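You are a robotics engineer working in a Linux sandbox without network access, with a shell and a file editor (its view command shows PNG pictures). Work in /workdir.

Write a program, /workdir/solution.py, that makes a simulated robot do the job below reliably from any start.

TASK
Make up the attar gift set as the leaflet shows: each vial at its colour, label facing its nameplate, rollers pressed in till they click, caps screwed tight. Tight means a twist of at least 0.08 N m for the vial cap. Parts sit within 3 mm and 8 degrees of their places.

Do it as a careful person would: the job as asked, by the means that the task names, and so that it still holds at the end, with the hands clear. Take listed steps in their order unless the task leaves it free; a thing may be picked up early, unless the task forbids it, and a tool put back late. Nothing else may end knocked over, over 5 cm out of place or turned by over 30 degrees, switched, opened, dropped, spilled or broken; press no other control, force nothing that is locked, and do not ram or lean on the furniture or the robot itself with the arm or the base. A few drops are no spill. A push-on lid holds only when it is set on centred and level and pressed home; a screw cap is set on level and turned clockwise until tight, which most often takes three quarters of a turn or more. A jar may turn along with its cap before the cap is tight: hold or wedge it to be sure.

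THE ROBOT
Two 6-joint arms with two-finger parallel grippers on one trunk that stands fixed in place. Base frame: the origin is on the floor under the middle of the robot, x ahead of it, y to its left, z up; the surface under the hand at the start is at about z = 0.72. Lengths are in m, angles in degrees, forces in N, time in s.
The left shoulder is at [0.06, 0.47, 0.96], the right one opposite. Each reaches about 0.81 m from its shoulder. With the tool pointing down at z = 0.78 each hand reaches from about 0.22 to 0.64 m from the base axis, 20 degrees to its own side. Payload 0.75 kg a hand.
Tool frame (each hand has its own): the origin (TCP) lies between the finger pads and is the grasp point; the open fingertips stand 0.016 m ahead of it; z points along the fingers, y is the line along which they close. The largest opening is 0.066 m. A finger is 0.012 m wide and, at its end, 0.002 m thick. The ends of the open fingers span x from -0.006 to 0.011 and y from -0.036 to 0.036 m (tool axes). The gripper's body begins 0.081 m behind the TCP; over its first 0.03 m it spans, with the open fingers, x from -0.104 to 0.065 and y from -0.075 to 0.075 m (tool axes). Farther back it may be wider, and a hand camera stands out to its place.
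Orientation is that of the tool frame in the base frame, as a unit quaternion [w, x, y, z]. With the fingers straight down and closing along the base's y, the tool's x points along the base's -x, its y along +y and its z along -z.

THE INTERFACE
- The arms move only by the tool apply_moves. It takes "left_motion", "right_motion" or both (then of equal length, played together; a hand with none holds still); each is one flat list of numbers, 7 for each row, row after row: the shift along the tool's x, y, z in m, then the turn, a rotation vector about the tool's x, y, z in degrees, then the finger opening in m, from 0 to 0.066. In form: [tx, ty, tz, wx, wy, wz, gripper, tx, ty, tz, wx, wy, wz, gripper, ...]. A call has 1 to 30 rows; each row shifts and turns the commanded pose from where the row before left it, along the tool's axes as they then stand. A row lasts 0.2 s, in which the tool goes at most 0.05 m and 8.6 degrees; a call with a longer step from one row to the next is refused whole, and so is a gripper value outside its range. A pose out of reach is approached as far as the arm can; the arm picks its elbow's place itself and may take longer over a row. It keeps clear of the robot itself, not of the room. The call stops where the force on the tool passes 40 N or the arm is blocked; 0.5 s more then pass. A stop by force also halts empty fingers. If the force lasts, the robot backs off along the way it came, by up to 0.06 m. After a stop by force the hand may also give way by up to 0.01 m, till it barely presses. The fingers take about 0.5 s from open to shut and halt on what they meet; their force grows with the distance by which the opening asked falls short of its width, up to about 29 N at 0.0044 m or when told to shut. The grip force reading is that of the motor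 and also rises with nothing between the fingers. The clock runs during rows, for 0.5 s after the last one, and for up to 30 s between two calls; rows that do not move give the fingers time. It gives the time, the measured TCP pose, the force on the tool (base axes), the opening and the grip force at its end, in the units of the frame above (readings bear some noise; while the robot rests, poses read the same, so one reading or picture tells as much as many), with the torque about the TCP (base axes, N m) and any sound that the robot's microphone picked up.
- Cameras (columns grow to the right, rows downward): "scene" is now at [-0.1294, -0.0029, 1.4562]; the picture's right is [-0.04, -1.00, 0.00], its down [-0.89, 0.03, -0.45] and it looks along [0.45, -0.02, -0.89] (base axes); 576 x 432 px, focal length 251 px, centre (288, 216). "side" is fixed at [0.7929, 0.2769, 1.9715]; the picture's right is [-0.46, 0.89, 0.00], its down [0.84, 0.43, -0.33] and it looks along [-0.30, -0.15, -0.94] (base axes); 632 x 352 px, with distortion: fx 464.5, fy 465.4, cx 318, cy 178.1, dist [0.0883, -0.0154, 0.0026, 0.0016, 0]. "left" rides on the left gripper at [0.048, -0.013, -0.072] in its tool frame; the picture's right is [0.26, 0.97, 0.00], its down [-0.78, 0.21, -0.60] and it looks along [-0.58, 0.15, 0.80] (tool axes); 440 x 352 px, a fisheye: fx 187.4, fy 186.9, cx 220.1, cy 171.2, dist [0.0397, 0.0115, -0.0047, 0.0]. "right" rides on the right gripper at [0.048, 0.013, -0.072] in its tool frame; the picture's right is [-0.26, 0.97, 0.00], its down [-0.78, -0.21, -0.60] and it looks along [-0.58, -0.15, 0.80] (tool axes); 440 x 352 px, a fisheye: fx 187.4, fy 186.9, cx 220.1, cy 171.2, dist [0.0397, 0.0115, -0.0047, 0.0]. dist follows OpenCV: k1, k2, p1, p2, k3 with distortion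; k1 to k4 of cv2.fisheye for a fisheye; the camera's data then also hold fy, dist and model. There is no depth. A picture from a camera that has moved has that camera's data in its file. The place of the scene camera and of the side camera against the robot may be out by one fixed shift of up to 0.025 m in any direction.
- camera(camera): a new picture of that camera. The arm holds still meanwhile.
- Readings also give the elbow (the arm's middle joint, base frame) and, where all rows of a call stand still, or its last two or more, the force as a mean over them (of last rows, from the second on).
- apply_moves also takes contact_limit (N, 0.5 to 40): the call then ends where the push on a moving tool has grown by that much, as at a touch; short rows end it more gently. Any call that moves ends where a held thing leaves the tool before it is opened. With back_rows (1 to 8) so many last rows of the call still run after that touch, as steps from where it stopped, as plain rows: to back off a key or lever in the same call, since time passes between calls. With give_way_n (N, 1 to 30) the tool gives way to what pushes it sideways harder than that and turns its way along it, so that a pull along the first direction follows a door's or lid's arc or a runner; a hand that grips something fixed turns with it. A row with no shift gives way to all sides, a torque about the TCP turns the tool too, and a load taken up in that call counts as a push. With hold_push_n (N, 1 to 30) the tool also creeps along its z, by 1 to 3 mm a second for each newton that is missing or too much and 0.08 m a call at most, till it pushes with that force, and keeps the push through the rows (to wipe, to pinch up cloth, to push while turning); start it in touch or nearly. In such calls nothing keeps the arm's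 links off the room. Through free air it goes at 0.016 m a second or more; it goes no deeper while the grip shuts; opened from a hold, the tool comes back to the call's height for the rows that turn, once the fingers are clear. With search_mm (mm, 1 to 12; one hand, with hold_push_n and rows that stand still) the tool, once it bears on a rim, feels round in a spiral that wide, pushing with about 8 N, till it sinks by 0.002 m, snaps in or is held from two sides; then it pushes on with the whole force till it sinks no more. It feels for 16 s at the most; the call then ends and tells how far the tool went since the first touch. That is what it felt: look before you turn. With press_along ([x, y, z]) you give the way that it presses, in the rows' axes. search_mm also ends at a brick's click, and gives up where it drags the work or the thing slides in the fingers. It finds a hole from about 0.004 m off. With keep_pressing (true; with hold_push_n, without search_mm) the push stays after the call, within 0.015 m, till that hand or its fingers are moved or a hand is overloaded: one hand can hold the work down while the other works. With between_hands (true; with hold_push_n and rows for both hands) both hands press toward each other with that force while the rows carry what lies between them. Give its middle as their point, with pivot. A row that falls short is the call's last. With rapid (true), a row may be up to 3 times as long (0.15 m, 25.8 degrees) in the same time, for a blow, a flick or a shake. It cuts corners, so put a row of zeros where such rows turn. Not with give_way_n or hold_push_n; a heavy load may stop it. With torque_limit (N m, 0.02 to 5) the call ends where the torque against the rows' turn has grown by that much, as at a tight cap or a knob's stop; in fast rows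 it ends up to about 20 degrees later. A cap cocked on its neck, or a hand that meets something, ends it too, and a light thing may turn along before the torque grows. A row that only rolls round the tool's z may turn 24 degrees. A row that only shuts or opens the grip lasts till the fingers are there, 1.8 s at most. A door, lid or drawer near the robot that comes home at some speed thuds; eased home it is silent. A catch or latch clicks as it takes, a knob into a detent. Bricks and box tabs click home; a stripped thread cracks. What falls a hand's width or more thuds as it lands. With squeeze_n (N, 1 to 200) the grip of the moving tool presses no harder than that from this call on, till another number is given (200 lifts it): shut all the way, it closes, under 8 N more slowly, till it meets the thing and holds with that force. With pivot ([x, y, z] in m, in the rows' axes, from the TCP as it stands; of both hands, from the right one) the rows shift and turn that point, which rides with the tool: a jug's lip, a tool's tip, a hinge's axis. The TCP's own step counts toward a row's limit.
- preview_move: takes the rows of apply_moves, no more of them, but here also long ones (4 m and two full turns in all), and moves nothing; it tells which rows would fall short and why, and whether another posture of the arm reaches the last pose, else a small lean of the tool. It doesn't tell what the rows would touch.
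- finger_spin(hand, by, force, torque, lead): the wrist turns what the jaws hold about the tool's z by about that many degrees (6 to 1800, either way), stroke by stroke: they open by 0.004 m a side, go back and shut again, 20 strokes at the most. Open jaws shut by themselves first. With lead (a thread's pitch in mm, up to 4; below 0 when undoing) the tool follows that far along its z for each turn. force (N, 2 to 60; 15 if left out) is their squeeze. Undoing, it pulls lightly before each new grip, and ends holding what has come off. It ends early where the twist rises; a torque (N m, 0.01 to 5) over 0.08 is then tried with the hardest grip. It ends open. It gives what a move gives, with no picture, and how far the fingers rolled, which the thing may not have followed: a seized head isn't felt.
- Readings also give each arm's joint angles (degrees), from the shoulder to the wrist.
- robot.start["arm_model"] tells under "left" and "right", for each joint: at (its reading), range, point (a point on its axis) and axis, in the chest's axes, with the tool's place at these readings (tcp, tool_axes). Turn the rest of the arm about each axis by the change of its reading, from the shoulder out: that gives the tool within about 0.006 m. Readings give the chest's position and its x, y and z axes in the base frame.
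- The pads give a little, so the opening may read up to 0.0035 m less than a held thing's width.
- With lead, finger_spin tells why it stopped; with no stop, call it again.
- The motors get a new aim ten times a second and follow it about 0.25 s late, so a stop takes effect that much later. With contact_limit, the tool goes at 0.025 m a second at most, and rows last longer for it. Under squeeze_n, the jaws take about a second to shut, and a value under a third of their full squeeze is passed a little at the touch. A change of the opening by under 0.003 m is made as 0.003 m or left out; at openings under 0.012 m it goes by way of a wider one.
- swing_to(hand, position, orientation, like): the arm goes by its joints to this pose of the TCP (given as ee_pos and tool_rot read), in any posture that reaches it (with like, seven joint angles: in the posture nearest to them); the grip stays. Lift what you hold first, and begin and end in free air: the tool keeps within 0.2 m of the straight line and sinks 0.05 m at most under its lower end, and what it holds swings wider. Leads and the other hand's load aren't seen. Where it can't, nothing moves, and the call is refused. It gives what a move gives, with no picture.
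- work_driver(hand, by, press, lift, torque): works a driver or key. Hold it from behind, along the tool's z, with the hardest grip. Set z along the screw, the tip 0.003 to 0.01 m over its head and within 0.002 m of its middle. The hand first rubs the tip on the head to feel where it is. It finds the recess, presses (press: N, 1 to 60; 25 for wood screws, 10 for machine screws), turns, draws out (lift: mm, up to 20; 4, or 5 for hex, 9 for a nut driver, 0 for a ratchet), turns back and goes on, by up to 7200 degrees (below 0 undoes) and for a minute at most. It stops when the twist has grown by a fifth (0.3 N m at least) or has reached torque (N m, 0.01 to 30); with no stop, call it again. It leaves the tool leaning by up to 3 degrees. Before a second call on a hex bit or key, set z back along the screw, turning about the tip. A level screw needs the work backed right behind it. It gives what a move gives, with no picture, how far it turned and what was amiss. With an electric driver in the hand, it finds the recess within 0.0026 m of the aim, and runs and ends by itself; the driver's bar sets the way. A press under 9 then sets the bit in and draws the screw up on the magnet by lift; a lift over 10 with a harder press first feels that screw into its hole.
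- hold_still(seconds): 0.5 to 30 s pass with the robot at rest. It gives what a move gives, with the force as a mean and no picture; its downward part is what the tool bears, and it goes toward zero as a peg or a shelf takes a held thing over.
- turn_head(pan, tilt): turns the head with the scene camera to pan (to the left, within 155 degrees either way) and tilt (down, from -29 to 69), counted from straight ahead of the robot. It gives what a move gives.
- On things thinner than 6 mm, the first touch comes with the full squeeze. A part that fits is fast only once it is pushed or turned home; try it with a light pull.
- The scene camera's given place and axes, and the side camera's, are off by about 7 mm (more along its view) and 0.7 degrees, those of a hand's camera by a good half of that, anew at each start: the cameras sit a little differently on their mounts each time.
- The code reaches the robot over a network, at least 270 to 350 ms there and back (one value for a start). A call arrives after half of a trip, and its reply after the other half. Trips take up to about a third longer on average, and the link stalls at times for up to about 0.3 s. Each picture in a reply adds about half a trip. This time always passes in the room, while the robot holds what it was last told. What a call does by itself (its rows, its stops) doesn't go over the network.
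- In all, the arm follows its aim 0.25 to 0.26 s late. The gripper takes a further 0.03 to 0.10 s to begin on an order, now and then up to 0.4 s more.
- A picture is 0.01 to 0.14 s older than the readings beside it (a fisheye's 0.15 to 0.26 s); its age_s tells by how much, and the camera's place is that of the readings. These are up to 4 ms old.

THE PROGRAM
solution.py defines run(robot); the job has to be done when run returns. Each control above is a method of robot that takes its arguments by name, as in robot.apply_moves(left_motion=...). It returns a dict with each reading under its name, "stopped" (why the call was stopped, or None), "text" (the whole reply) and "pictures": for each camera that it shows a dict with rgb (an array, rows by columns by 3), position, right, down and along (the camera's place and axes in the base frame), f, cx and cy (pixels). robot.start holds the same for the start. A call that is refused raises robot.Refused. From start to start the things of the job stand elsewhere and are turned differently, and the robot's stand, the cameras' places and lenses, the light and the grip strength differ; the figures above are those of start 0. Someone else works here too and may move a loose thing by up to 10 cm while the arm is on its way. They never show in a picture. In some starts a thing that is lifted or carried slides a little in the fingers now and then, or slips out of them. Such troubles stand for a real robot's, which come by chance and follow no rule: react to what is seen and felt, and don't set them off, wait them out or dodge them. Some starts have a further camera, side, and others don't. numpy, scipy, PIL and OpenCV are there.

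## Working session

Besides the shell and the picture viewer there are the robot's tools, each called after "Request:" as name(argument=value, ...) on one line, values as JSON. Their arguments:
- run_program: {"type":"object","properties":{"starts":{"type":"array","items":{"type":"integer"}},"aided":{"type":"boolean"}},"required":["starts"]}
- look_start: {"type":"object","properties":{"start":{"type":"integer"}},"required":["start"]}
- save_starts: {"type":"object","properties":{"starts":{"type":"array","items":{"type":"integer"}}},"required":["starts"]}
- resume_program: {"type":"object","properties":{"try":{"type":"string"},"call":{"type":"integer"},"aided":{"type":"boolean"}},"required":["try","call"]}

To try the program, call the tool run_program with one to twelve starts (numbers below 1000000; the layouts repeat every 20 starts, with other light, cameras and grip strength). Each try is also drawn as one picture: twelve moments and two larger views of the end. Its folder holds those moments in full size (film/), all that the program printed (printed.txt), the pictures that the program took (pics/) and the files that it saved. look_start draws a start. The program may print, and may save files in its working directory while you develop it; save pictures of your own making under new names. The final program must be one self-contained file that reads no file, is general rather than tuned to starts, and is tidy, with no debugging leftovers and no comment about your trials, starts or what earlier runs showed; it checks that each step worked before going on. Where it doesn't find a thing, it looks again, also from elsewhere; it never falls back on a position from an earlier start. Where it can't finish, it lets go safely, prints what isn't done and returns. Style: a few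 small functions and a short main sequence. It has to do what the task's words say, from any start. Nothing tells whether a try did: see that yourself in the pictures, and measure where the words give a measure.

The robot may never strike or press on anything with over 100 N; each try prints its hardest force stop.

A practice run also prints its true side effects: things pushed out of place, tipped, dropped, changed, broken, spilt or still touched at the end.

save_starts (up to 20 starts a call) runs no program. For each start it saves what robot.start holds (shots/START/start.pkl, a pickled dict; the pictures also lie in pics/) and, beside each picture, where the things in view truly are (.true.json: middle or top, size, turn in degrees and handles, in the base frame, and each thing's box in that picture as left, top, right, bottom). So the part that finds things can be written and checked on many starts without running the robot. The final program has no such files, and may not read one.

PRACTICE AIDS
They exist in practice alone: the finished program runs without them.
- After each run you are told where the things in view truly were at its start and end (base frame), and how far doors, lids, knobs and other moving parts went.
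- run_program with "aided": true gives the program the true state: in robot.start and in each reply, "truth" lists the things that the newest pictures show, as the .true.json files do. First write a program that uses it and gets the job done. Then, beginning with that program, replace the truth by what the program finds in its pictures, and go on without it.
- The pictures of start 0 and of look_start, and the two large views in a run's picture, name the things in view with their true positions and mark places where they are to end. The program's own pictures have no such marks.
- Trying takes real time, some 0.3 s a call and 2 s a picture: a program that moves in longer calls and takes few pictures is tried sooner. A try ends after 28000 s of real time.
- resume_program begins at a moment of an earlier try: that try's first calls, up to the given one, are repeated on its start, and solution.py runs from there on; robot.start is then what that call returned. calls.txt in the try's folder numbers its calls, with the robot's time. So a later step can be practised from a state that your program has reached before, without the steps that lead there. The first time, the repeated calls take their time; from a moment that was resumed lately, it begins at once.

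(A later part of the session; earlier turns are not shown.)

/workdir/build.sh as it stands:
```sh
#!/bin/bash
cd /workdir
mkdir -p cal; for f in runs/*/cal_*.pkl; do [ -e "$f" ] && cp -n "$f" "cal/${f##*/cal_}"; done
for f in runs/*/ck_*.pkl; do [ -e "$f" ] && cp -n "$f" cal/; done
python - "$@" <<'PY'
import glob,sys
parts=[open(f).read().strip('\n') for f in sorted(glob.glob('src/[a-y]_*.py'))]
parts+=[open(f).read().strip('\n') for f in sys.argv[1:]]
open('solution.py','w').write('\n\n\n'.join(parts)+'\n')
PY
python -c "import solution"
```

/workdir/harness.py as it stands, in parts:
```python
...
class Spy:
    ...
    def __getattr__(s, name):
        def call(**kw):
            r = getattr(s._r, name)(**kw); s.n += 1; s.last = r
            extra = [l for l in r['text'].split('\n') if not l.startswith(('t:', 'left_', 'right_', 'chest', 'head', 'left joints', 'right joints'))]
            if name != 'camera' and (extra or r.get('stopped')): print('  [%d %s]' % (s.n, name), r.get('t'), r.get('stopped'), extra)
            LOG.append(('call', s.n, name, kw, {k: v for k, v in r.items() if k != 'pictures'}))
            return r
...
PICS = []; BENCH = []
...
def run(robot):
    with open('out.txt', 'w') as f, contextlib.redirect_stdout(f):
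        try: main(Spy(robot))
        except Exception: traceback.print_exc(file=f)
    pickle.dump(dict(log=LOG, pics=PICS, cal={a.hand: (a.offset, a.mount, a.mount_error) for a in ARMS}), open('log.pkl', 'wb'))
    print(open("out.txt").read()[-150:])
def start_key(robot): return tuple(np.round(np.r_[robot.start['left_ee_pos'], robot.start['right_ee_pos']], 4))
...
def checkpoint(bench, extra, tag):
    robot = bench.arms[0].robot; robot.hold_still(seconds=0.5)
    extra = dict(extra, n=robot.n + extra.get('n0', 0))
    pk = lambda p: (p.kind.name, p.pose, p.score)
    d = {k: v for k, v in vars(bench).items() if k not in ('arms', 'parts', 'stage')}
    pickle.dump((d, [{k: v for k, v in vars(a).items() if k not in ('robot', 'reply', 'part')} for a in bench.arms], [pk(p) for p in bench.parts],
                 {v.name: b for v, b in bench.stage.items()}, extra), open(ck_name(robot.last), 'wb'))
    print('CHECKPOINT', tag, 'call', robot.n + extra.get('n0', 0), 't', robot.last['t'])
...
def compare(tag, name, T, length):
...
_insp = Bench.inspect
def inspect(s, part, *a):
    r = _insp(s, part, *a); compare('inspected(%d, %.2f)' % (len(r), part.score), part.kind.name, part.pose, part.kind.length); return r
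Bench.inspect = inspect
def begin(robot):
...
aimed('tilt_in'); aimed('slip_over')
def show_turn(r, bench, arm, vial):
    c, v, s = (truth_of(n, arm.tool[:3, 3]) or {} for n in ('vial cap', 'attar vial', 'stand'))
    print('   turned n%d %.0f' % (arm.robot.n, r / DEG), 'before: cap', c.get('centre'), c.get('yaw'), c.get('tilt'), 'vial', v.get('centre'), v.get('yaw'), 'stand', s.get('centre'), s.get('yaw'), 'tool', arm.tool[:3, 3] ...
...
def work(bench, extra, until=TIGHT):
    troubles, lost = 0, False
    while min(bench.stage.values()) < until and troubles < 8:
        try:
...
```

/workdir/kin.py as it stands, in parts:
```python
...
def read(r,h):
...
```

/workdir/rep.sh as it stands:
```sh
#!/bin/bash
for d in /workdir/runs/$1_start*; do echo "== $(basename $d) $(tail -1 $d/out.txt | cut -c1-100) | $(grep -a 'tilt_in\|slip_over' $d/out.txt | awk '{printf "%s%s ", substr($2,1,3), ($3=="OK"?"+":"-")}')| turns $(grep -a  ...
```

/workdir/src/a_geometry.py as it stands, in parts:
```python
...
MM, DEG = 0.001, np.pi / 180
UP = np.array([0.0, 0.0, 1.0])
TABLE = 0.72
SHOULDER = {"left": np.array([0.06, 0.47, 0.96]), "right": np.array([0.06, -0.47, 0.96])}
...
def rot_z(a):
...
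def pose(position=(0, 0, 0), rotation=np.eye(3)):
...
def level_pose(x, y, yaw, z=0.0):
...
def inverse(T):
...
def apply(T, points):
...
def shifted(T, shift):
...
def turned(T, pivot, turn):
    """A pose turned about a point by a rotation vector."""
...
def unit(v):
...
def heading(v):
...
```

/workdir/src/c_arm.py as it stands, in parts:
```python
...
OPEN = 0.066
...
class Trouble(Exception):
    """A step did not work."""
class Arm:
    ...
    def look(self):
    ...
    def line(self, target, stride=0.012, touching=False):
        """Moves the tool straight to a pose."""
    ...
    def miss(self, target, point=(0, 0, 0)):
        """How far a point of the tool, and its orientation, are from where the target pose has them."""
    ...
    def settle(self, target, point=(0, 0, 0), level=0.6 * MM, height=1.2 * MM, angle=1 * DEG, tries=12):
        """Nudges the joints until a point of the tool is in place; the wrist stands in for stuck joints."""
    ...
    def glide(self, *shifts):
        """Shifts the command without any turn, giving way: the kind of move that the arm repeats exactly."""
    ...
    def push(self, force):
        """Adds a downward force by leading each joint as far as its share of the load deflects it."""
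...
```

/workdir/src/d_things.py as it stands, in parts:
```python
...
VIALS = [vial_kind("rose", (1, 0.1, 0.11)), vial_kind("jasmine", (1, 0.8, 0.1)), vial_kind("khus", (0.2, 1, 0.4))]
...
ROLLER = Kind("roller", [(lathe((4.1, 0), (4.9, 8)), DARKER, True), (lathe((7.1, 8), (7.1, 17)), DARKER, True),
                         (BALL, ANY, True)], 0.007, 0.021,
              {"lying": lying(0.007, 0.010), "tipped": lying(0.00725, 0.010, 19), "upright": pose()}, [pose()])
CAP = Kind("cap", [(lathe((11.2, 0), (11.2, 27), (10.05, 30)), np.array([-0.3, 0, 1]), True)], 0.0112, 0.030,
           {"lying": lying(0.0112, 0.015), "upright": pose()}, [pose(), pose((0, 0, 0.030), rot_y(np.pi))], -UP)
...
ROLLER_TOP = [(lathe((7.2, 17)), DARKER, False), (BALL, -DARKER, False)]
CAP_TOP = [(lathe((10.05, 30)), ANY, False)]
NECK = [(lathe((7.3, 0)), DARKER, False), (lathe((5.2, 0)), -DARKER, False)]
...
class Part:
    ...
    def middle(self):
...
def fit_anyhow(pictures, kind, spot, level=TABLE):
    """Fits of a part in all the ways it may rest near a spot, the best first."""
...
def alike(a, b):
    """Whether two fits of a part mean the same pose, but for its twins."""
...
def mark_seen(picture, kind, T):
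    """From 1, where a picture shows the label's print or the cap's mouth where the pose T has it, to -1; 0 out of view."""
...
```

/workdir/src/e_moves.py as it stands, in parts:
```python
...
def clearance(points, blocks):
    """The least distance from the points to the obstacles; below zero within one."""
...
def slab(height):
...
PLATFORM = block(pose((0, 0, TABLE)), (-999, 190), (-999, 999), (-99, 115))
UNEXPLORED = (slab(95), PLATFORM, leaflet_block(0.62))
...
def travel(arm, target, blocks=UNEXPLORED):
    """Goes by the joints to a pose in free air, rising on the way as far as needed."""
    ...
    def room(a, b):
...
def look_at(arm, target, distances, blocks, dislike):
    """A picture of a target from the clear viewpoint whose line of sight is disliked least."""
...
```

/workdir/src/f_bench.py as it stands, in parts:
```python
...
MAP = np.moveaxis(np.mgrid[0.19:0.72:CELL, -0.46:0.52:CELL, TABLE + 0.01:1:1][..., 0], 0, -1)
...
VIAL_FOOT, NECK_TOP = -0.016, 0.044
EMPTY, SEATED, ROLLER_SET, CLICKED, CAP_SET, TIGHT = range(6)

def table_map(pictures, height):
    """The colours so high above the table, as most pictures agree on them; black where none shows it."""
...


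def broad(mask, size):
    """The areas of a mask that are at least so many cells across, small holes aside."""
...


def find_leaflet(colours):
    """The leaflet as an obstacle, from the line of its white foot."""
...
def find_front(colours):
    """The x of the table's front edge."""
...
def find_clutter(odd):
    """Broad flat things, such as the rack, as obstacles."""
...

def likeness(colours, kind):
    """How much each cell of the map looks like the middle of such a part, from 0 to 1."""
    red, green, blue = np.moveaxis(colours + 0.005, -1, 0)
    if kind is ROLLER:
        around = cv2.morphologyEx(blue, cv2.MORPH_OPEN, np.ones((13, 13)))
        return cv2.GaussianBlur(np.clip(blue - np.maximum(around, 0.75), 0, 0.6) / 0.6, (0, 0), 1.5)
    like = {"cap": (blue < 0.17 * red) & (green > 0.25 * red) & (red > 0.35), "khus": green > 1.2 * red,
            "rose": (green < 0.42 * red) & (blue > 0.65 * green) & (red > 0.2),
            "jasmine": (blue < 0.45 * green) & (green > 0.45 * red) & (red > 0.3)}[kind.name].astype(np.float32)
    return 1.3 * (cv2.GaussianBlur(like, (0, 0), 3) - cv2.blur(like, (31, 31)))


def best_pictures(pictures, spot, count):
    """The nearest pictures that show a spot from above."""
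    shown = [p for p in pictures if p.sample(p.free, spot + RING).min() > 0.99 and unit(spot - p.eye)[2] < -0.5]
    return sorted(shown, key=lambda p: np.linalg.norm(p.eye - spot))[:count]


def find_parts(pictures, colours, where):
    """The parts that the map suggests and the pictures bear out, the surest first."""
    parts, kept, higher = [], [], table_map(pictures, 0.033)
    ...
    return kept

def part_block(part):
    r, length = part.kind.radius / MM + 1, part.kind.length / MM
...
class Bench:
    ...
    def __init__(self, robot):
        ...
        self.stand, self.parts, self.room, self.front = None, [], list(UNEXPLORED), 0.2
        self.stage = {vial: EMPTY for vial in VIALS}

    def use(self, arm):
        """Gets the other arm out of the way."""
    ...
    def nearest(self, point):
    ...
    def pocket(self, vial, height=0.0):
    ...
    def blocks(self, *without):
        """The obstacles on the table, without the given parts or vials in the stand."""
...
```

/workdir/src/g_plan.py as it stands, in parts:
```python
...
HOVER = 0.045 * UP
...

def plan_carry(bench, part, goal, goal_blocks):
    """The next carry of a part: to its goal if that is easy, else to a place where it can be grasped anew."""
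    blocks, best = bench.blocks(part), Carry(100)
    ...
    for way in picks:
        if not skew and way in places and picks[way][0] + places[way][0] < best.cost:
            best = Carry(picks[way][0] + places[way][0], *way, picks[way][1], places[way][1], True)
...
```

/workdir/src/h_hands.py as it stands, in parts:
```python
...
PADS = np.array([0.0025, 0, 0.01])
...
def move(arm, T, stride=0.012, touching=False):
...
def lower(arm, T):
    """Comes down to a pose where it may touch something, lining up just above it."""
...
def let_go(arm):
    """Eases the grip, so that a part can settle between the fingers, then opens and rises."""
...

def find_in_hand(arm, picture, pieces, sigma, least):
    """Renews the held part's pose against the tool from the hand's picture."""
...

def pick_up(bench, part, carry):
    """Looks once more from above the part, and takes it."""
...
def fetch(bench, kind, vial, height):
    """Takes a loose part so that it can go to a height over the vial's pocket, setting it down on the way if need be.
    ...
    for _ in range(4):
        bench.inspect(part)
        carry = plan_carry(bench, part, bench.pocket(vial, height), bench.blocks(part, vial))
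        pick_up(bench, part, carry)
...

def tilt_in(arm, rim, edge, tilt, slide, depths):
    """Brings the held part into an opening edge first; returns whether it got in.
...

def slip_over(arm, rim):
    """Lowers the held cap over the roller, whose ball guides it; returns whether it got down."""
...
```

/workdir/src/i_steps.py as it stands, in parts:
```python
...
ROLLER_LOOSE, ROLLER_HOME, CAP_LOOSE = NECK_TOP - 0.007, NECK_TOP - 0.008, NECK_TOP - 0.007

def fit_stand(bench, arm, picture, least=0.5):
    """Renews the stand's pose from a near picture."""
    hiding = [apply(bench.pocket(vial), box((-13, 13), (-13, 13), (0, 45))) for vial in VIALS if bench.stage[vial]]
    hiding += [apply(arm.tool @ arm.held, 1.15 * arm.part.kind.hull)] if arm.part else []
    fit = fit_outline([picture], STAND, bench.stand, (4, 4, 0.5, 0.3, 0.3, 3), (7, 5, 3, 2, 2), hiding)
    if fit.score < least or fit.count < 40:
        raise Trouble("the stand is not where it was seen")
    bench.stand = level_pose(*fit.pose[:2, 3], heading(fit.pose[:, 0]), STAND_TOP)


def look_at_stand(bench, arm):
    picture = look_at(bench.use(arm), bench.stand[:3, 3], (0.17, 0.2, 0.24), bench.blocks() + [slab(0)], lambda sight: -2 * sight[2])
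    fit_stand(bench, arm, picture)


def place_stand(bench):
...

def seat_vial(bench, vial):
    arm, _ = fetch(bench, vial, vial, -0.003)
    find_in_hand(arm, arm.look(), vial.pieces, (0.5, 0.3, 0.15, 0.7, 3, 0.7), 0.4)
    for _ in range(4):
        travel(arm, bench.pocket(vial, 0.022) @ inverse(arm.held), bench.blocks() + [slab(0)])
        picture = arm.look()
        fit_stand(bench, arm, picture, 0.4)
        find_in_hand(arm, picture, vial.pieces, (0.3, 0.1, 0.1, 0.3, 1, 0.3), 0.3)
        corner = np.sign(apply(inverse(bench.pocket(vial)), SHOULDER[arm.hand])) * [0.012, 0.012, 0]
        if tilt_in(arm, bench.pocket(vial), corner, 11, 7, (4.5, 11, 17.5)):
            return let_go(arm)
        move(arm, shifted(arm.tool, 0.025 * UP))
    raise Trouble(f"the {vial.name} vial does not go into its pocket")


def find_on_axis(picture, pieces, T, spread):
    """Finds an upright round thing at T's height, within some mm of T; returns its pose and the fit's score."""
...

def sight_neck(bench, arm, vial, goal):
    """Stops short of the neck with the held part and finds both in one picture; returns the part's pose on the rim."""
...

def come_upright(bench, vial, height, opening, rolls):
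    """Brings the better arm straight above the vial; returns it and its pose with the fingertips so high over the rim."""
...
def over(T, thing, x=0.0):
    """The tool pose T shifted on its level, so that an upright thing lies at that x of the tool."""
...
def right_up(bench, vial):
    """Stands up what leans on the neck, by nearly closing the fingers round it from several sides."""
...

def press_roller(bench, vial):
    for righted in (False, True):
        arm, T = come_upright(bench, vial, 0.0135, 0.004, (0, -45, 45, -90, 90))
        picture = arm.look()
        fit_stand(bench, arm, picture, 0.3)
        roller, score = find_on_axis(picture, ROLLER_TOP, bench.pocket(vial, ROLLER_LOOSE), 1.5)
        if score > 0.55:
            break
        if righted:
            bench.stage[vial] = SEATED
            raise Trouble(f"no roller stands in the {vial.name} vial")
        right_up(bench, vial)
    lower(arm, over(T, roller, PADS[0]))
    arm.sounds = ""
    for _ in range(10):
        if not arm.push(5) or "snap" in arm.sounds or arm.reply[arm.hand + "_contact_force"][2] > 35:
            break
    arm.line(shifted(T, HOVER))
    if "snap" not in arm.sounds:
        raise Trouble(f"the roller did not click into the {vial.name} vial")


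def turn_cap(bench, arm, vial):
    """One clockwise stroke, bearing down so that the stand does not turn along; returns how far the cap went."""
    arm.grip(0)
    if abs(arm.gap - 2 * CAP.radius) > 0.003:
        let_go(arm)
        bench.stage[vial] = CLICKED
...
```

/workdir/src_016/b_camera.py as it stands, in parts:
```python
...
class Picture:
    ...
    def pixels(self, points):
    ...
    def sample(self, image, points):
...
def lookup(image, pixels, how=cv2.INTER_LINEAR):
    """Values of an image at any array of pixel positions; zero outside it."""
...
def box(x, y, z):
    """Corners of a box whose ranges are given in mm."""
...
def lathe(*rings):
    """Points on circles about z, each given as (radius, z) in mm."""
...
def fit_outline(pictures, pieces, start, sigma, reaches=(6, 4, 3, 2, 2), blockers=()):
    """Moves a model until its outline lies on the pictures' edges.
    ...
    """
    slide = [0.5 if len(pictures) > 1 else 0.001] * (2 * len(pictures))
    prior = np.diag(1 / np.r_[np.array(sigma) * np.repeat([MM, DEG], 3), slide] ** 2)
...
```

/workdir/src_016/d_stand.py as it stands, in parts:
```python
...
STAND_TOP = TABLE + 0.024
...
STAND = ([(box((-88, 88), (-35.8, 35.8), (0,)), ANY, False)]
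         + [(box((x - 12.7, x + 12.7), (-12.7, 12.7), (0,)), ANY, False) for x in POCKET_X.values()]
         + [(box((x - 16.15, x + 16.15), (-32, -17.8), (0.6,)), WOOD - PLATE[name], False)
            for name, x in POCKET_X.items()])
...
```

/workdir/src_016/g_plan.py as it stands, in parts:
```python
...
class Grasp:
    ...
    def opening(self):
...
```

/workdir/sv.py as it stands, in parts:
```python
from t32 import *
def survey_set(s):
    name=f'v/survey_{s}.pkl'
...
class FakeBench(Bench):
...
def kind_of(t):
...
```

```bash
cd /workdir; cp -r src src_022; python - <<'E'
import re
def sub(path, old, new, count=1):
    s=open(path).read(); assert old in s, (path, old[:60]); open(path,'w').write(s.replace(old,new,count))
def cut(path, start, end, new):
    s=open(path).read(); i=s.index(start); j=s.index(end,i) if end else len(s); open(path,'w').write(s[:i]+new+s[j:])
F='src/f_bench.py'
cut(F,'def table_map','def broad','''def table_map(pictures, height, hiding):
    """The colours so high above the table, as most pictures agree on them; black where none shows it."""
    layers, points = [], MAP + (height - 0.01) * UP
    for picture in pictures:
        sight, at, free = points - picture.eye, picture.pixels(points), picture.free.copy()
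        for corners in hiding:
            cv2.fillConvexPoly(free, cv2.convexHull(picture.pixels(corners).round().astype(np.int32)), 0)
        distance = np.linalg.norm(sight, axis=2)
        shown = (lookup(free, at) > 0.99) & (distance < 0.45) & (sight[..., 2] < -0.53 * distance)
        layers.append(np.ma.array(lookup(picture.light, at), mask=np.dstack([~shown] * 3)))
    return np.ma.median(np.ma.array(layers), 0).filled(0).astype(np.float32)


''')
cut(F,'def likeness','def best_pictures','''def likeness(colours, kind):
    """How much each cell of a map looks like the middle of such a part, from 0 to 1."""
    red, green, blue = np.moveaxis(colours + 0.005, -1, 0)
    if kind is ROLLER:
        around = cv2.morphologyEx(np.where(blue < 0.006, 1, blue), cv2.MORPH_OPEN, np.ones((13, 13)))
        return cv2.GaussianBlur(np.clip(blue - np.maximum(around, 0.75), 0, 0.6) / 0.6, (0, 0), 1.5)
    like = {"cap": (blue < 0.17 * red) & (green > 0.25 * red) & (red > 0.35), "khus": green > 1.2 * red,
            "rose": (green < 0.42 * red) & (blue > 0.65 * green) & (red > 0.2),
            "jasmine": (blue < 0.45 * green) & (green > 0.45 * red) & (red > 0.3)}[kind.name].astype(np.float32)
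    return 1.3 * (cv2.GaussianBlur(like, (0, 0), 3) - cv2.blur(like, (31, 31)))


def likely_spots(maps, kind, where):
    """The places where a low and a high map suggest such a part, each with its likeness, the likeliest first."""
    like = (likeness(maps[0], kind) + likeness(maps[kind in VIALS], kind)) / 2 * where
    peaks = (like > 0.3) & (like >= cv2.dilate(like, np.ones((9, 9))))
    return sorted(zip(like[peaks], MAP[peaks]), key=lambda pair: -pair[0])


''')
cut(F,'def find_parts','def part_block','''def apart(a, b):
    return np.linalg.norm((a - b)[:2])


def find_parts(pictures, maps, where, kinds):
    """The parts that the maps suggest and the pictures bear out; of two in one place, the clearly worse is left out."""
    found = []
    for kind in kinds:
        for like, spot in likely_spots(maps, kind, where)[:6]:
            near = best_pictures(pictures, spot, 3)
            found += [(like, part) for part in (fit_anyhow(near, kind, spot)[:1] if near else []) if like + part.score > 0.9]
    return [Part(part.kind, part.pose, like + part.score) for like, part in found
            if not any(apart(part.middle, other.middle) < 0.016 and other.kind is not ROLLER
                       and other.score > part.score + (-1 if part.kind is ROLLER else 0.12) for _, other in found)]


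''')
sub(F,'''        self.stage = {vial: EMPTY for vial in VIALS}
''','''        self.stage, self.mistaken = {vial: EMPTY for vial in VIALS}, []
''')
cut(F,'    def survey',None,'''    def hiding(self):
        """The seated vials as bodies that hide what is behind them."""
        return [apply(self.pocket(vial), box((-13, 13), (-13, 13), (0, (45, 58, 70)[stage // 2])))
                for vial, stage in self.stage.items() if stage != EMPTY]

    def maps(self, pictures):
        hiding = self.hiding() + [apply(self.stand, box((-89, 89), (-37, 37), (-8, 0)))]
        return [table_map(pictures, height, hiding) for height in (0.01, 0.033)]

    def survey(self):
        """Looks the whole table over with both hand cameras, from other places after each mistake."""
        pictures, shift = [], rot_z(2.4 * len(self.mistaken)) @ [0.025 * bool(self.mistaken), 0, 0]
        for arm in self.arms:
            self.use(arm)
            for x, y in ((0.32, 0.36), (0.55, 0.36), (0.55, 0.2), (0.55, 0.04), (0.32, 0.04), (0.32, 0.2)):
                target = np.array([x, y if arm.hand == "left" else -0.85 * y, TABLE]) + shift
                pictures.append(look_at(arm, target, (0.25,), UNEXPLORED, lambda sight: -3 * sight[2]))
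        self.read_table(pictures)

    def read_table(self, pictures):
        def beside(blocks, margin):
            return clearance(MAP[..., None, :], blocks) > margin

        maps = self.maps(pictures)
        self.front, self.room, self.parts = find_front(maps[0]), [PLATFORM, find_leaflet(maps[0])], []
        table = (MAP[..., 0] > self.front) & beside(self.blocks(), 0.003) & beside(self.room[1:], 0.018)
        self.room += find_clutter(table & ((maps[0].min(2) < 0.6 * maps[0].max(2)) | (maps[0].min(2) > 1.5)))
        needs = [(vial, stage == EMPTY) for vial, stage in self.stage.items()]
        kinds = [kind for kind, need in needs + [(CAP, True), (ROLLER, min(self.stage.values()) < ROLLER_SET)] if need]
        self.parts = find_parts(pictures, maps, table & beside(self.room, 0.001) & (MAP[..., 1] > -0.41), kinds)
        for part in self.parts:
            part.score -= 0.4 * sum(kind is part.kind and apart(spot, part.middle) < 0.012 for kind, spot in self.mistaken)

    def refit(self, pictures, part):
        """Fits of a part where it was seen and where the pictures suggest it close by, the best first."""
        near = np.linalg.norm((MAP - part.middle)[..., :2], axis=2) < 0.022
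        spots = [spot for _, spot in likely_spots(self.maps(pictures), part.kind, near)[:1] if apart(spot, part.middle) > 0.003]
        return sorted((fit for spot in spots + [part.middle] for fit in fit_anyhow(pictures, part.kind, spot)), key=lambda fit: -fit.score)

    def inspect(self, part):
        """Looks at a part from close by until its pose is sure; returns whether its marked side is known too."""
        arm, pictures, wanted, clear = self.use(self.nearest(part.middle)), [], UP, False
        arm.opening = OPEN
        for count in range(1, 7):
            def dislike(sight):
                again = max([sight @ unit(p.eye - part.middle) for p in pictures], default=0)
                return 8 * max(again - 0.85, 0) - 2 * min(sight @ wanted, 0.65 + 0.3 * wanted[2])

            pictures.append(look_at(arm, part.middle, (0.135, 0.165, 0.2), self.blocks() + [slab(0)], dislike))
            if count < 2:
                continue
            best, *others = self.refit(pictures[-3:], part)
            if best.score < 0.4 and count > 2:
                break
            clear = best.score > max([0.45] + [other.score + 0.1 for other in others if not alike(best, other)])
            marks = [sum(mark_seen(p, part.kind, best.pose @ twin) for p in pictures) for twin in part.kind.twins]
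            order = np.argsort(marks)[::-1]
            part.pose, wanted = best.pose @ part.kind.twins[order[0]], UP
            known = len(order) == 1 or marks[order[0]] - marks[order[1]] > 0.8
            if not known:
                sides = [(best.pose @ part.kind.twins[k])[:3, :3] @ part.kind.mark_side for k in order[:2]]
                wanted = min(sides, key=lambda side: max(side @ unit(p.eye - part.middle) for p in pictures) - side[2])
            elif part.kind is ROLLER and max(abs(unit(p.eye - part.middle) @ best.pose[:3, 1]) for p in pictures) < 0.5 and count < 4:
                wanted = best.pose[:3, 1] * np.sign(best.pose[:3, 1] @ (SHOULDER[arm.hand] - part.middle))
            elif clear:
                break
        if not clear or best.score < 0.45:
            self.mistaken.append((part.kind, part.middle))
            raise Trouble(f"the {part.kind.name} is not where it was seen")
        self.parts = [other for other in self.parts if other is part or apart(other.middle, part.middle) > 0.014]
        return known
''')
sub('src/b_camera.py','slide = [0.5 if','slide = [1.0 if')

G='src/g_plan.py'
sub(G,'def plan_carry(bench, part, goal, goal_blocks):\n    """The next carry of a part: to its goal if that is easy, else to a place where it can be grasped anew."""',
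 'def plan_carry(bench, part, goal, goal_blocks, known):\n    """The next carry of a part: to its goal if that is easy and its marked side known, else to a place for a new grasp."""')
sub(G,'if not skew and way in places','if known and not skew and way in places')

H='src/h_hands.py'
cut(H,'def find_in_hand','def pick_up','''def find_in_hand(arm, picture, pieces, rise, tilt):
    """Renews the pose of the upright held part from the hand's picture; it may be off by so many mm and degrees.

    Where its height is not well known, it may also have slid down in the fingers.
    """
    frame = pose(apply(arm.tool, PADS), rot_z(heading(arm.tool[:, 1]) - np.pi / 2))
    within = inverse(frame) @ arm.tool @ arm.held
    pieces = [(apply(within, corners), step, solid) for corners, step, solid in pieces]
    fits = [fit_outline([picture], pieces, shifted(frame, -slide * MM * UP), (1.5, 0.3, rise, 0.5, tilt, 0.7), (5, 3, 2, 2))
            for slide in ((0, 2, 4, 6, 8) if rise > 0.5 else (0,))]
    fit = max(fits, key=lambda fit: fit.score - 0.015 * abs(fit.pose[2, 3] - frame[2, 3]) / MM)
    if fit.score < 0.4:
        raise Trouble(f"the {arm.part.kind.name} has shifted in the fingers")
    arm.held = inverse(arm.tool) @ fit.pose @ within


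''')
sub(H,'''        bench.inspect(part)
        carry = plan_carry(bench, part, bench.pocket(vial, height), bench.blocks(part, vial))''','''        known = bench.inspect(part)
        carry = plan_carry(bench, part, bench.pocket(vial, height), bench.blocks(part, vial), known)''')
cut(H,'def tilt_in','def slip_over','''def tilt_in(arm, rim, corner):
    """Brings the held vial into its pocket corner first; returns whether it got in.

    rim is the vial's pose with its bottom level with the opening. The corner is dipped in, slid against
    the pocket's corner and led down along it; then the vial comes upright.
    """
    pivot, tip = apply(rim, corner), apply(arm.held, corner)
    out = unit(pivot - rim[:3, 3])
    tilted = turned(rim, pivot, np.cross(UP, out) * 12 * DEG) @ inverse(arm.held)

    def depth():
        return pivot[2] - apply(arm.tool, tip)[2]

    def go(T, aside, down):
        there = apply(arm.tool, tip) + aside * out - down * UP
        move(arm, shifted(T, there - apply(T, tip)), 0.004, touching=True)

    start = shifted(tilted, 0.004 * UP - 0.003 * out)
    move(arm, start)
    arm.settle(start, tip, level=0.6 * MM, tries=10)
    go(tilted, 0, 0.0045 - depth())
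    for _ in range(2):
        go(tilted, 0.007, 0.001)
        go(tilted, 0, 0.011 - depth())
        if depth() > 0.0077:
            go(rim @ inverse(arm.held), 0, 0.0175 - depth())
            break
    return depth() > 0.012


def dip_in(arm, rim):
    """Lowers the held roller's stem straight into the neck; returns how deep it got.

    The way down is rehearsed above the rim until the arm repeats it without a miss.
    """
    tip, T = arm.held[:3, 3], shifted(rim, 0.004 * UP) @ inverse(arm.held)
    out = unit((rim[:3, 3] - SHOULDER[arm.hand]) * [1, 1, 0])
    aside = 0.004 * (out + np.cross(UP, out))
    move(arm, shifted(T, 0.006 * UP))
    for _ in range(6):
        if not arm.glide(0.036 * UP + aside + arm.miss(T, tip)[:3], -aside - 0.01 * UP, -0.026 * UP):
            raise Trouble("the hand was stopped or lost what it held")
        if np.hypot(*arm.miss(T, tip)[:2]) < 0.35 * MM and abs(arm.miss(T, tip)[2]) < 0.002:
            break
    arm.glide((arm.miss(T, tip)[2] - 0.0095) * UP)
    return rim[2, 3] - apply(arm.tool, tip)[2]


''')

I='src/i_steps.py'
cut(I,'def fit_stand','def look_at_stand','''def fit_stand(bench, arm, picture, least=0.5):
    """Renews the stand's pose from a near picture; it may have been pushed by a centimetre."""
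    hiding = bench.hiding() + ([apply(arm.tool @ arm.held, 1.15 * arm.part.kind.hull)] if arm.part else [])
    for steps in ((0, -5, 5), (0, -5, 5, -10, 10, -15, 15)):
        fits = [fit_outline([picture], STAND, bench.stand @ level_pose(x * MM, y * MM, 0), (4, 4, 0.5, 0.3, 0.3, 3),
                            (5, 3, 2, 2), hiding) for x in steps for y in steps]
        fit = max(fits, key=lambda fit: fit.count + 8 * (fit is fits[0]))
        if fit.score > 0.65:
            break
    if fit.score < least or fit.count < 30:
        raise Trouble("the stand is not where it was seen")
    bench.stand = level_pose(*fit.pose[:2, 3], heading(fit.pose[:, 0]), STAND_TOP)


''')
cut(I,'def seat_vial','def find_on_axis','''def seat_vial(bench, vial):
    arm, _ = fetch(bench, vial, vial, -0.003)
    for _ in range(6):
        travel(arm, bench.pocket(vial, 0.024) @ inverse(arm.held), bench.blocks() + [slab(0)])
        picture = arm.look()
        find_in_hand(arm, picture, vial.pieces + [(ring + 0.06 * UP, step, False) for ring, step, _ in NECK], 1.5, 3)
        fit_stand(bench, arm, picture, 0.4)
        corner = np.sign(apply(inverse(bench.pocket(vial)), SHOULDER[arm.hand])) * [0.012, 0.012, 0]
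        if tilt_in(arm, bench.pocket(vial), corner):
            return let_go(arm)
        move(arm, shifted(arm.tool, 0.025 * UP))
    raise Trouble(f"the {vial.name} vial does not go into its pocket")


''')
cut(I,'def sight_neck','def come_upright','''def sight_neck(bench, arm, vial, goal, rise, offset):
    """Stops short of the neck with the held part, finds both in one picture and comes above the neck.

    Returns the part's pose on the rim, with an offset in mm ahead and to the left of the hand.
    """
    kind, tool = arm.part.kind, goal @ inverse(arm.held)
    ahead = unit((tool[:3, 2] + 0.1 * tool[:3, 0]) * [1, 1, 0])
    travel(arm, shifted(tool, 0.028 * UP - (3 * kind.radius + 0.024) * ahead), bench.blocks() + [slab(0)])
    picture = arm.look()
    top, pieces, height = (ROLLER_TOP, NECK, NECK_TOP) if kind is ROLLER else (CAP_TOP, ROLLER_TOP, ROLLER_HOME)
    find_in_hand(arm, picture, top, rise, 1.2)
    fit_stand(bench, arm, picture, 0.4)
    neck, score = find_on_axis(picture, pieces, bench.pocket(vial, height), 1.5)
    if score < 0.5:
        raise Trouble(f"the {vial.name} vial's neck is not where it should be")
    place = neck[:3, 3] + (offset[0] * ahead + offset[1] * np.cross(UP, ahead)) * MM
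    rim = pose((*place[:2], STAND_TOP + NECK_TOP), goal[:3, :3])
    move(arm, shifted(rim, 0.022 * UP) @ inverse(arm.held))
    return rim


def set_roller(bench, vial):
    arm, goal = fetch(bench, ROLLER, vial, NECK_TOP - 0.004)
    bench.arms[0].sounds = bench.arms[1].sounds = ""
    for count, offset in enumerate(OFFSETS):
        depth = dip_in(arm, sight_neck(bench, arm, vial, goal, 0.3 if count else 1.0, offset))
        if depth > 0.003:
            return let_go(arm)
        arm.held = inverse(arm.tool) @ shifted(arm.tool @ arm.held, min(depth - 0.0005, 0.001) * UP)
        move(arm, shifted(arm.tool, 0.025 * UP))
    raise Trouble(f"the roller does not find the {vial.name} vial's neck")


def set_cap(bench, vial):
    arm, goal = fetch(bench, CAP, vial, NECK_TOP - 0.004)
    for offset in OFFSETS[:5]:
        if slip_over(arm, sight_neck(bench, arm, vial, goal, 1.5, offset)):
            return let_go(arm)
        move(arm, shifted(arm.tool, 0.025 * UP))
    raise Trouble(f"the cap does not go over the {vial.name} vial's roller")


''')
sub(I,'\n\n\ndef fit_stand','\nOFFSETS = ((0, 0), (0, 0), (1.2, 0), (-1.2, 0), (0, 1.2), (0, -1.2), (2.2, 0), (-2.2, 0))\n\n\ndef fit_stand')
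cut(I,'def press_roller','def turn_cap','''def press_roller(bench, vial):
    """Presses on the roller's ball with nearly shut fingertips until it clicks."""
    def clicked():
        return any("snap" in arm.sounds for arm in bench.arms)

    for _ in range(3):
        arm, T = come_upright(bench, vial, 0.0135, 0.004, (0, -45, 45, -90, 90))
        picture = arm.look()
        fit_stand(bench, arm, picture, 0.3)
        roller, score = find_on_axis(picture, ROLLER_TOP, bench.pocket(vial, ROLLER_LOOSE), 1.5)
        ball = np.median(picture.sample(picture.light, apply(roller, lathe((1, 17), (2.5, 17)))), 0)
        if score > 0.55 and ball.min() > 0.5 * ball.max():
            lower(arm, over(T, roller, PADS[0]))
            for _ in range(10):
                if clicked() or not arm.push(5) or arm.reply[arm.hand + "_contact_force"][2] > 35:
                    break
            arm.line(shifted(T, HOVER))
            if clicked():
                return
        elif score > 0.55:
            break
        right_up(bench, vial)
    bench.stage[vial] = SEATED
    raise Trouble(f"no roller clicks into the {vial.name} vial")


''')
E
cat > t41.py <<'E'
from sv import *
import multiprocessing as mp
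def one(s):
    P,stand,TT=survey_set(s);b=FakeBench(stand);b.mistaken=[];b.read_table([p['pic'] for p in P]);out=[]
    for t in TT:
        if kind_of(t) and not any(p.kind.name==kind_of(t) and apart(p.middle,t['centre'])<.014 for p in b.parts): out.append('MISSING %s %s'%(kind_of(t),t['centre']))
    for p in b.parts:
        if not any(p.kind.name==kind_of(t) and apart(p.middle,t['centre'])<.014 for t in TT):
            rank=sum(o.kind is p.kind and o.score>p.score for o in b.parts);out.append('false %s %.2f %s rank %d'%(p.kind.name,p.score,p.middle[:2],rank))
    return s,len(b.room)-2,'%.2f'%min(p.score for p in b.parts if any(p.kind.name==kind_of(t) and apart(p.middle,t['centre'])<.014 for t in TT)),out
for r in mp.Pool(2).map(one,range(20,40)): print(*r)
E
time python t41.py
```

```text
20 2 1.44 []
21 2 1.43 ['false roller 0.97 [0.23 0.06] rank 3']
22 2 1.29 []
23 2 1.44 []
24 2 1.45 []
25 2 1.22 []
26 2 1.29 ['false cap 1.29 [ 0.6 -0.2] rank 3', 'false roller 1.00 [0.24 0.06] rank 3']
27 2 1.22 ['false cap 1.15 [ 0.38 -0.17] rank 3', 'false roller 0.99 [0.62 0.13] rank 3']
28 2 1.33 ['false cap 1.30 [ 0.48 -0.08] rank 3']
29 2 1.41 []
30 2 1.47 ['false cap 1.13 [ 0.48 -0.19] rank 3']
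31 2 1.19 []
32 2 1.38 ['false roller 1.13 [0.24 0.07] rank 3']
33 2 1.38 ['false cap 1.00 [ 0.54 -0.21] rank 3', 'false roller 0.97 [ 0.59 -0.23] rank 3']
34 1 1.56 []
35 2 1.41 ['false cap 1.20 [ 0.57 -0.16] rank 3', 'false roller 1.01 [ 0.62 -0.4 ] rank 3']
36 2 1.35 []
37 2 1.09 ['false jasmine 0.98 [0.41 0.19] rank 1', 'false roller 1.16 [ 0.62 -0.15] rank 3', 'false roller 0.90 [ 0.69 -0.35] rank 5', 'false roller 0.95 [ 0.56 -0.31] rank 4']
38 2 1.46 ['false cap 0.90 [ 0.51 -0.18] rank 3']
39 2 1.47 ['false roller 0.95 [ 0.23 -0.01] rank 3']
real	1m13.269s
user	2m8.806s
sys	0m1.570s
```

```bash
cd /workdir; python - <<'E'
s=open('harness.py').read()
s=s.replace("compare('inspected(%d, %.2f)' % (len(r), part.score)","compare('inspected(%d, %s)' % (len(PICS) - n, r)").replace("    r = _insp(s, part, *a);","    n = len(PICS); r = _insp(s, part, *a);")
s=s.replace("if k not in ('arms', 'parts', 'stage')}","if k not in ('arms', 'parts', 'stage', 'mistaken')}")
s=s.replace("def show_turn(","""_dip = dip_in
def dip_in(arm, rim):
    n = arm.robot.n; d = _dip(arm, rim); e = (arm.tool @ arm.held - rim)[:2, 3] * 1e3; a = unit(arm.tool[:3, 2] * [1, 1, 0])[:2]
    print('    dip_in roller', 'OK' if d > .003 else 'MISSED', 'n%d calls %d depth %.1f ahead %.1f left %.1f' % (arm.robot.n, arm.robot.n - n, d * 1e3, e @ a, e @ [-a[1], a[0]]), 'Fz', arm.reply[arm.hand + '_contact_force'][2])
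    return d
def show_turn(""")
s=s.replace("extra = [l for l in r['text'].split('\\n') if not l.startswith(('t:', ","extra = [l for l in r['text'].split('\\n') if not l.startswith(('stops so far', 't:', ")
s=s.replace("troubles < 8","troubles < 10").replace('print(open("out.txt").read()[-150:])','print(open("out.txt").read()[-40:])')
open('harness.py','w').write(s)
s=open('rep.sh').read().replace("tilt_in\\|","tilt_in\\|dip_in\\|");open('rep.sh','w').write(s)
E
cat > exp.py <<'E'
def main(robot):
    work(*begin(robot))
E
./build.sh harness.py exp.py
```

```text
(no output)
```

Request:
run_program(starts=[20,21,22,23,25,26], aided=true)

```text
start 20: the program ran to its end; ended at 950 s after 461 calls; force stops 0; side effects: none; picture: runs/033_start20/film.png
truly, at the start (base frame, m): attar gift stand middle [0.485, 0.002, 0.732], turned 151.0 degrees; rose attar vial middle [0.527, -0.17, 0.75], turned 90.0 degrees; jasmine attar vial middle [0.567, -0.125, 0.75], turned 30.0 degrees; khus attar vial middle [0.291, -0.125, 0.75], turned -87.0 degrees; roller plug middle [0.428, 0.217, 0.727], turned -162.0 degrees; vial cap middle [0.281, 0.079, 0.731], turned 138.0 degrees; roller plug middle [0.479, 0.336, 0.727], turned -47.0 degrees; vial cap middle [0.38, 0.214, 0.731], turned 80.0 degrees; roller plug middle [0.3, 0.26, 0.727], turned -111.0 degrees; vial cap middle [0.446, 0.422, 0.731], turned -178.0 degrees; leaflet middle [0.751, 0.118, 0.853], turned -94.0 degrees
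truly, at the end (base frame, m): attar gift stand middle [0.337, -0.046, 0.732], turned -178.0 degrees; rose attar vial middle [0.394, -0.044, 0.758], turned -178.0 degrees; jasmine attar vial middle [0.523, -0.055, 0.732], turned 158.0 degrees; khus attar vial middle [0.291, -0.125, 0.75], turned -87.0 degrees; roller plug middle [0.428, 0.217, 0.727], turned -162.0 degrees; vial cap middle [0.281, 0.079, 0.731], turned 138.0 degrees; vial cap middle [0.38, 0.214, 0.731], turned 80.0 degrees; roller plug middle [0.3, 0.26, 0.727], turned -111.0 degrees; vial cap middle [0.446, 0.422, 0.731], turned -178.0 degrees; new dial middle [0.49, -0.49, 0.727], turned -90.0 degrees; knurled dome nut middle [0.42, -0.74, 0.784], turned -90.0 degrees; minute hand middle [0.439, -0.74, 0.774], turned -90.0 degrees; hour hand middle [0.432, -0.74, 0.765], turned -90.0 degrees; knurled ring nut middle [0.42, -0.74, 0.757], turned -90.0 degrees; stained dial middle [0.42, -0.74, 0.757], turned -90.0 degrees; onyx clock case middle [0.414, -0.74, 0.752], turned -90.0 degrees
 to its place
END [1, 0, 0] troubles 10

start 21: the program ran to its end; ended at 1709 s after 828 calls; force stops 0; side effects: none; picture: runs/033_start21/film.png
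truly, at the start (base frame, m): attar gift stand middle [0.475, 0.044, 0.732], turned -45.0 degrees; rose attar vial middle [0.51, -0.096, 0.75], turned -142.0 degrees; jasmine attar vial middle [0.462, -0.224, 0.75], turned -19.0 degrees; khus attar vial middle [0.478, -0.174, 0.75], turned 129.0 degrees; roller plug middle [0.6, 0.071, 0.727], turned -115.0 degrees; vial cap middle [0.272, 0.041, 0.731], turned 58.0 degrees; roller plug middle [0.572, 0.205, 0.727], turned -78.0 degrees; vial cap middle [0.306, 0.203, 0.731], turned 168.0 degrees; roller plug middle [0.372, 0.171, 0.727], turned 130.0 degrees; vial cap middle [0.368, 0.337, 0.731], turned 107.0 degrees; leaflet middle [0.742, -0.054, 0.853], turned -94.0 degrees
truly, at the end (base frame, m): attar gift stand middle [0.358, -0.036, 0.732], turned -94.0 degrees; rose attar vial middle [0.362, 0.019, 0.758], turned -96.0 degrees; jasmine attar vial middle [0.358, -0.036, 0.758], turned -96.0 degrees; khus attar vial middle [0.354, -0.092, 0.758], turned -92.0 degrees; roller plug middle [0.354, -0.092, 0.791], turned -22.0 degrees; vial cap middle [0.354, -0.092, 0.792], turned 154.0 degrees; roller plug middle [0.362, 0.019, 0.791], turned 41.0 degrees; vial cap middle [0.362, 0.019, 0.791], turned -126.0 degrees; roller plug middle [0.358, -0.036, 0.791], turned 71.0 degrees; vial cap middle [0.358, -0.036, 0.792], turned -90.0 degrees; new dial middle [0.49, -0.49, 0.727], turned -90.0 degrees; knurled dome nut middle [0.42, -0.74, 0.784], turned -90.0 degrees; minute hand middle [0.439, -0.74, 0.774], turned -90.0 degrees; hour hand middle [0.432, -0.74, 0.765], turned -90.0 degrees; knurled ring nut middle [0.42, -0.74, 0.757], turned -90.0 degrees; stained dial middle [0.42, -0.74, 0.757],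 turned -90.0 degrees
l 827 t 1704.9
END [5, 5, 5] troubles 2

start 22: the program ran to its end; ended at 2270 s after 1123 calls; force stops 0; side effects: none; picture: runs/033_start22/film.png
truly, at the start (base frame, m): attar gift stand middle [0.515, -0.023, 0.732], turned 20.0 degrees; rose attar vial middle [0.613, -0.146, 0.75], turned -65.0 degrees; jasmine attar vial middle [0.541, -0.142, 0.75], turned -63.0 degrees; khus attar vial middle [0.334, -0.106, 0.75], turned 146.0 degrees; roller plug middle [0.33, -0.003, 0.727], turned 86.0 degrees; vial cap middle [0.38, 0.089, 0.731], turned -49.0 degrees; roller plug middle [0.515, 0.103, 0.727], turned 74.0 degrees; vial cap middle [0.412, 0.213, 0.731], turned -153.0 degrees; roller plug middle [0.494, 0.246, 0.727], turned 146.0 degrees; vial cap middle [0.37, 0.142, 0.731], turned 70.0 degrees; leaflet middle [0.784, 0.14, 0.853], turned -84.0 degrees
truly, at the end (base frame, m): attar gift stand middle [0.382, -0.04, 0.732], turned 100.0 degrees; rose attar vial middle [0.392, -0.095, 0.758], turned 101.0 degrees; jasmine attar vial middle [0.382, -0.04, 0.758], turned 100.0 degrees; khus attar vial middle [0.372, 0.015, 0.758], turned 103.0 degrees; vial cap middle [0.392, -0.095, 0.791], turned -38.0 degrees; vial cap middle [0.382, -0.04, 0.791], turned -99.0 degrees; vial cap middle [0.372, 0.015, 0.792], turned -149.0 degrees; new dial middle [0.54, -0.49, 0.727], turned -90.0 degrees; knurled dome nut middle [0.47, -0.74, 0.784], turned -90.0 degrees; minute hand middle [0.489, -0.74, 0.774], turned -90.0 degrees; hour hand middle [0.482, -0.74, 0.765], turned -90.0 degrees; knurled ring nut middle [0.47, -0.74, 0.757], turned -90.0 degrees; stained dial middle [0.47, -0.74, 0.757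], turned -90.0 degrees; onyx clock case middle [0.464, -0.74, 0.752], turned -90.0 degrees
 1122 t 2264.8
END [5, 5, 5] troubles 5

start 23: the program ran to its end; ended at 1543 s after 784 calls; force stops 2, the hardest at 54 N; side effects: none; picture: runs/033_start23/film.png
truly, at the start (base frame, m): attar gift stand middle [0.47, 0.029, 0.732], turned 16.0 degrees; rose attar vial middle [0.435, -0.089, 0.75], turned -83.0 degrees; jasmine attar vial middle [0.495, -0.102, 0.75], turned 66.0 degrees; khus attar vial middle [0.416, -0.166, 0.75], turned -28.0 degrees; roller plug middle [0.455, 0.365, 0.727], turned -12.0 degrees; vial cap middle [0.326, 0.075, 0.731], turned -139.0 degrees; roller plug middle [0.467, 0.265, 0.727], turned 133.0 degrees; vial cap middle [0.4, 0.196, 0.731], turned 109.0 degrees; roller plug middle [0.348, 0.274, 0.727], turned 137.0 degrees; vial cap middle [0.327, 0.204, 0.731], turned 90.0 degrees
truly, at the end (base frame, m): attar gift stand middle [0.342, -0.014, 0.732], turned 45.0 degrees; rose attar vial middle [0.302, -0.053, 0.758], turned 43.0 degrees; jasmine attar vial middle [0.342, -0.014, 0.758], turned 45.0 degrees; khus attar vial middle [0.381, 0.027, 0.758], turned 45.0 degrees; vial cap middle [0.302, -0.053, 0.791], turned -105.0 degrees; vial cap middle [0.381, 0.027, 0.791], turned -135.0 degrees; vial cap middle [0.342, -0.014, 0.791], turned -152.0 degrees; new dial middle [0.49, -0.49, 0.727], turned -90.0 degrees; knurled dome nut middle [0.42, -0.74, 0.784], turned -90.0 degrees; minute hand middle [0.439, -0.74, 0.774], turned -90.0 degrees; hour hand middle [0.432, -0.74, 0.765], turned -90.0 degrees; knurled ring nut middle [0.42, -0.74, 0.757], turned -90.0 degrees; stained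 dial middle [0.42, -0.74, 0.757], turned -90.0 degrees; onyx clock case middle [0.414, -0.74, 0.752], turned -90.0 degrees
l 783 t 1538.4
END [5, 5, 5] troubles 1

start 25: the program ran to its end; ended at 1242 s after 621 calls; force stops 2, the hardest at 49 N; side effects: none; picture: runs/033_start25/film.png
truly, at the start (base frame, m): attar gift stand middle [0.519, 0.009, 0.732], turned 95.0 degrees; rose attar vial middle [0.502, -0.22, 0.75], turned -153.0 degrees; jasmine attar vial middle [0.563, -0.15, 0.75], turned 93.0 degrees; khus attar vial middle [0.369, -0.1, 0.75], turned -34.0 degrees; roller plug middle [0.307, 0.32, 0.727], turned -55.0 degrees; vial cap middle [0.468, 0.265, 0.731], turned 64.0 degrees; roller plug middle [0.604, 0.164, 0.727], turned -30.0 degrees; vial cap middle [0.458, 0.342, 0.731], turned -31.0 degrees; roller plug middle [0.523, 0.26, 0.727], turned -174.0 degrees; vial cap middle [0.6, 0.399, 0.731], turned 126.0 degrees
truly, at the end (base frame, m): attar gift stand middle [0.346, 0.016, 0.732], turned 95.0 degrees; rose attar vial middle [0.351, -0.04, 0.758], turned 95.0 degrees; jasmine attar vial middle [0.347, 0.017, 0.758], turned 95.0 degrees; khus attar vial middle [0.342, 0.072, 0.758], turned 94.0 degrees; vial cap middle [0.468, 0.265, 0.731], turned 64.0 degrees; roller plug middle [0.604, 0.164, 0.727], turned -30.0 degrees; vial cap middle [0.458, 0.342, 0.731], turned -31.0 degrees; roller plug middle [0.519, 0.258, 0.727], turned -177.0 degrees; vial cap middle [0.6, 0.399, 0.731], turned 126.0 degrees; new dial middle [0.54, -0.44, 0.727], turned -90.0 degrees; knurled dome nut middle [0.47, -0.69, 0.784], turned -90.0 degrees; minute hand middle [0.489, -0.69, 0.774], turned -90.0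 degrees; hour hand middle [0.482, -0.69, 0.765], turned -90.0 degrees; knurled ring nut middle [0.47, -0.69, 0.757], turned -90.0 degrees; stained dial middle [0.47, -0.69, 0.757], turned -90.0 degrees; onyx clock case middle [0.464, -0.69, 0.752], turned -90.0 degrees
ed the roller
END [1, 1, 1] troubles 10

start 26: the program ran to its end; ended at 1533 s after 761 calls; force stops 0; side effects: none; picture: runs/033_start26/film.png
truly, at the start (base frame, m): attar gift stand middle [0.504, -0.091, 0.732], turned -27.0 degrees; rose attar vial middle [0.519, -0.312, 0.75], turned -47.0 degrees; jasmine attar vial middle [0.589, -0.197, 0.75], turned 29.0 degrees; khus attar vial middle [0.305, -0.122, 0.75], turned -130.0 degrees; roller plug middle [0.336, 0.087, 0.727], turned -84.0 degrees; vial cap middle [0.341, 0.142, 0.731], turned -57.0 degrees; roller plug middle [0.385, 0.208, 0.727], turned -104.0 degrees; vial cap middle [0.415, 0.153, 0.731], turned 71.0 degrees; roller plug middle [0.544, 0.008, 0.727], turned 31.0 degrees; vial cap middle [0.422, 0.278, 0.731], turned 176.0 degrees; new dial middle [0.49, -0.49, 0.727], turned -90.0 degrees; leaflet middle [0.749, -0.07, 0.853], turned -99.0 degrees
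truly, at the end (base frame, m): attar gift stand middle [0.341, -0.031, 0.732], turned -32.0 degrees; rose attar vial middle [0.294, -0.001, 0.758], turned -34.0 degrees; jasmine attar vial middle [0.341, -0.031, 0.758], turned -33.0 degrees; khus attar vial middle [0.389, -0.061, 0.758], turned -33.0 degrees; vial cap middle [0.294, -0.001, 0.792], turned -163.0 degrees; vial cap middle [0.389, -0.061, 0.791], turned -118.0 degrees; roller plug middle [0.294, -0.001, 0.791], turned -81.0 degrees; vial cap middle [0.341, -0.031, 0.791], turned -123.0 degrees; new dial middle [0.49, -0.49, 0.727], turned -90.0 degrees; knurled dome nut middle [0.42, -0.74, 0.784], turned -90.0 degrees; minute hand middle [0.439, -0.74, 0.774], turned -90.0 degrees; hour hand middle [0.432, -0.74, 0.765], turned -90.0 degrees; knurled ring nut middle [0.42, -0.74, 0.757], turned -90.0 degrees; stained dial middle [0.42, -0.74, 0.757], turned -90.0 degrees; onyx clock case middle [0.414, -0.74, 0.752], turned -90.0 degrees
l 760 t 1528.8
END [5, 5, 5] troubles 0
```

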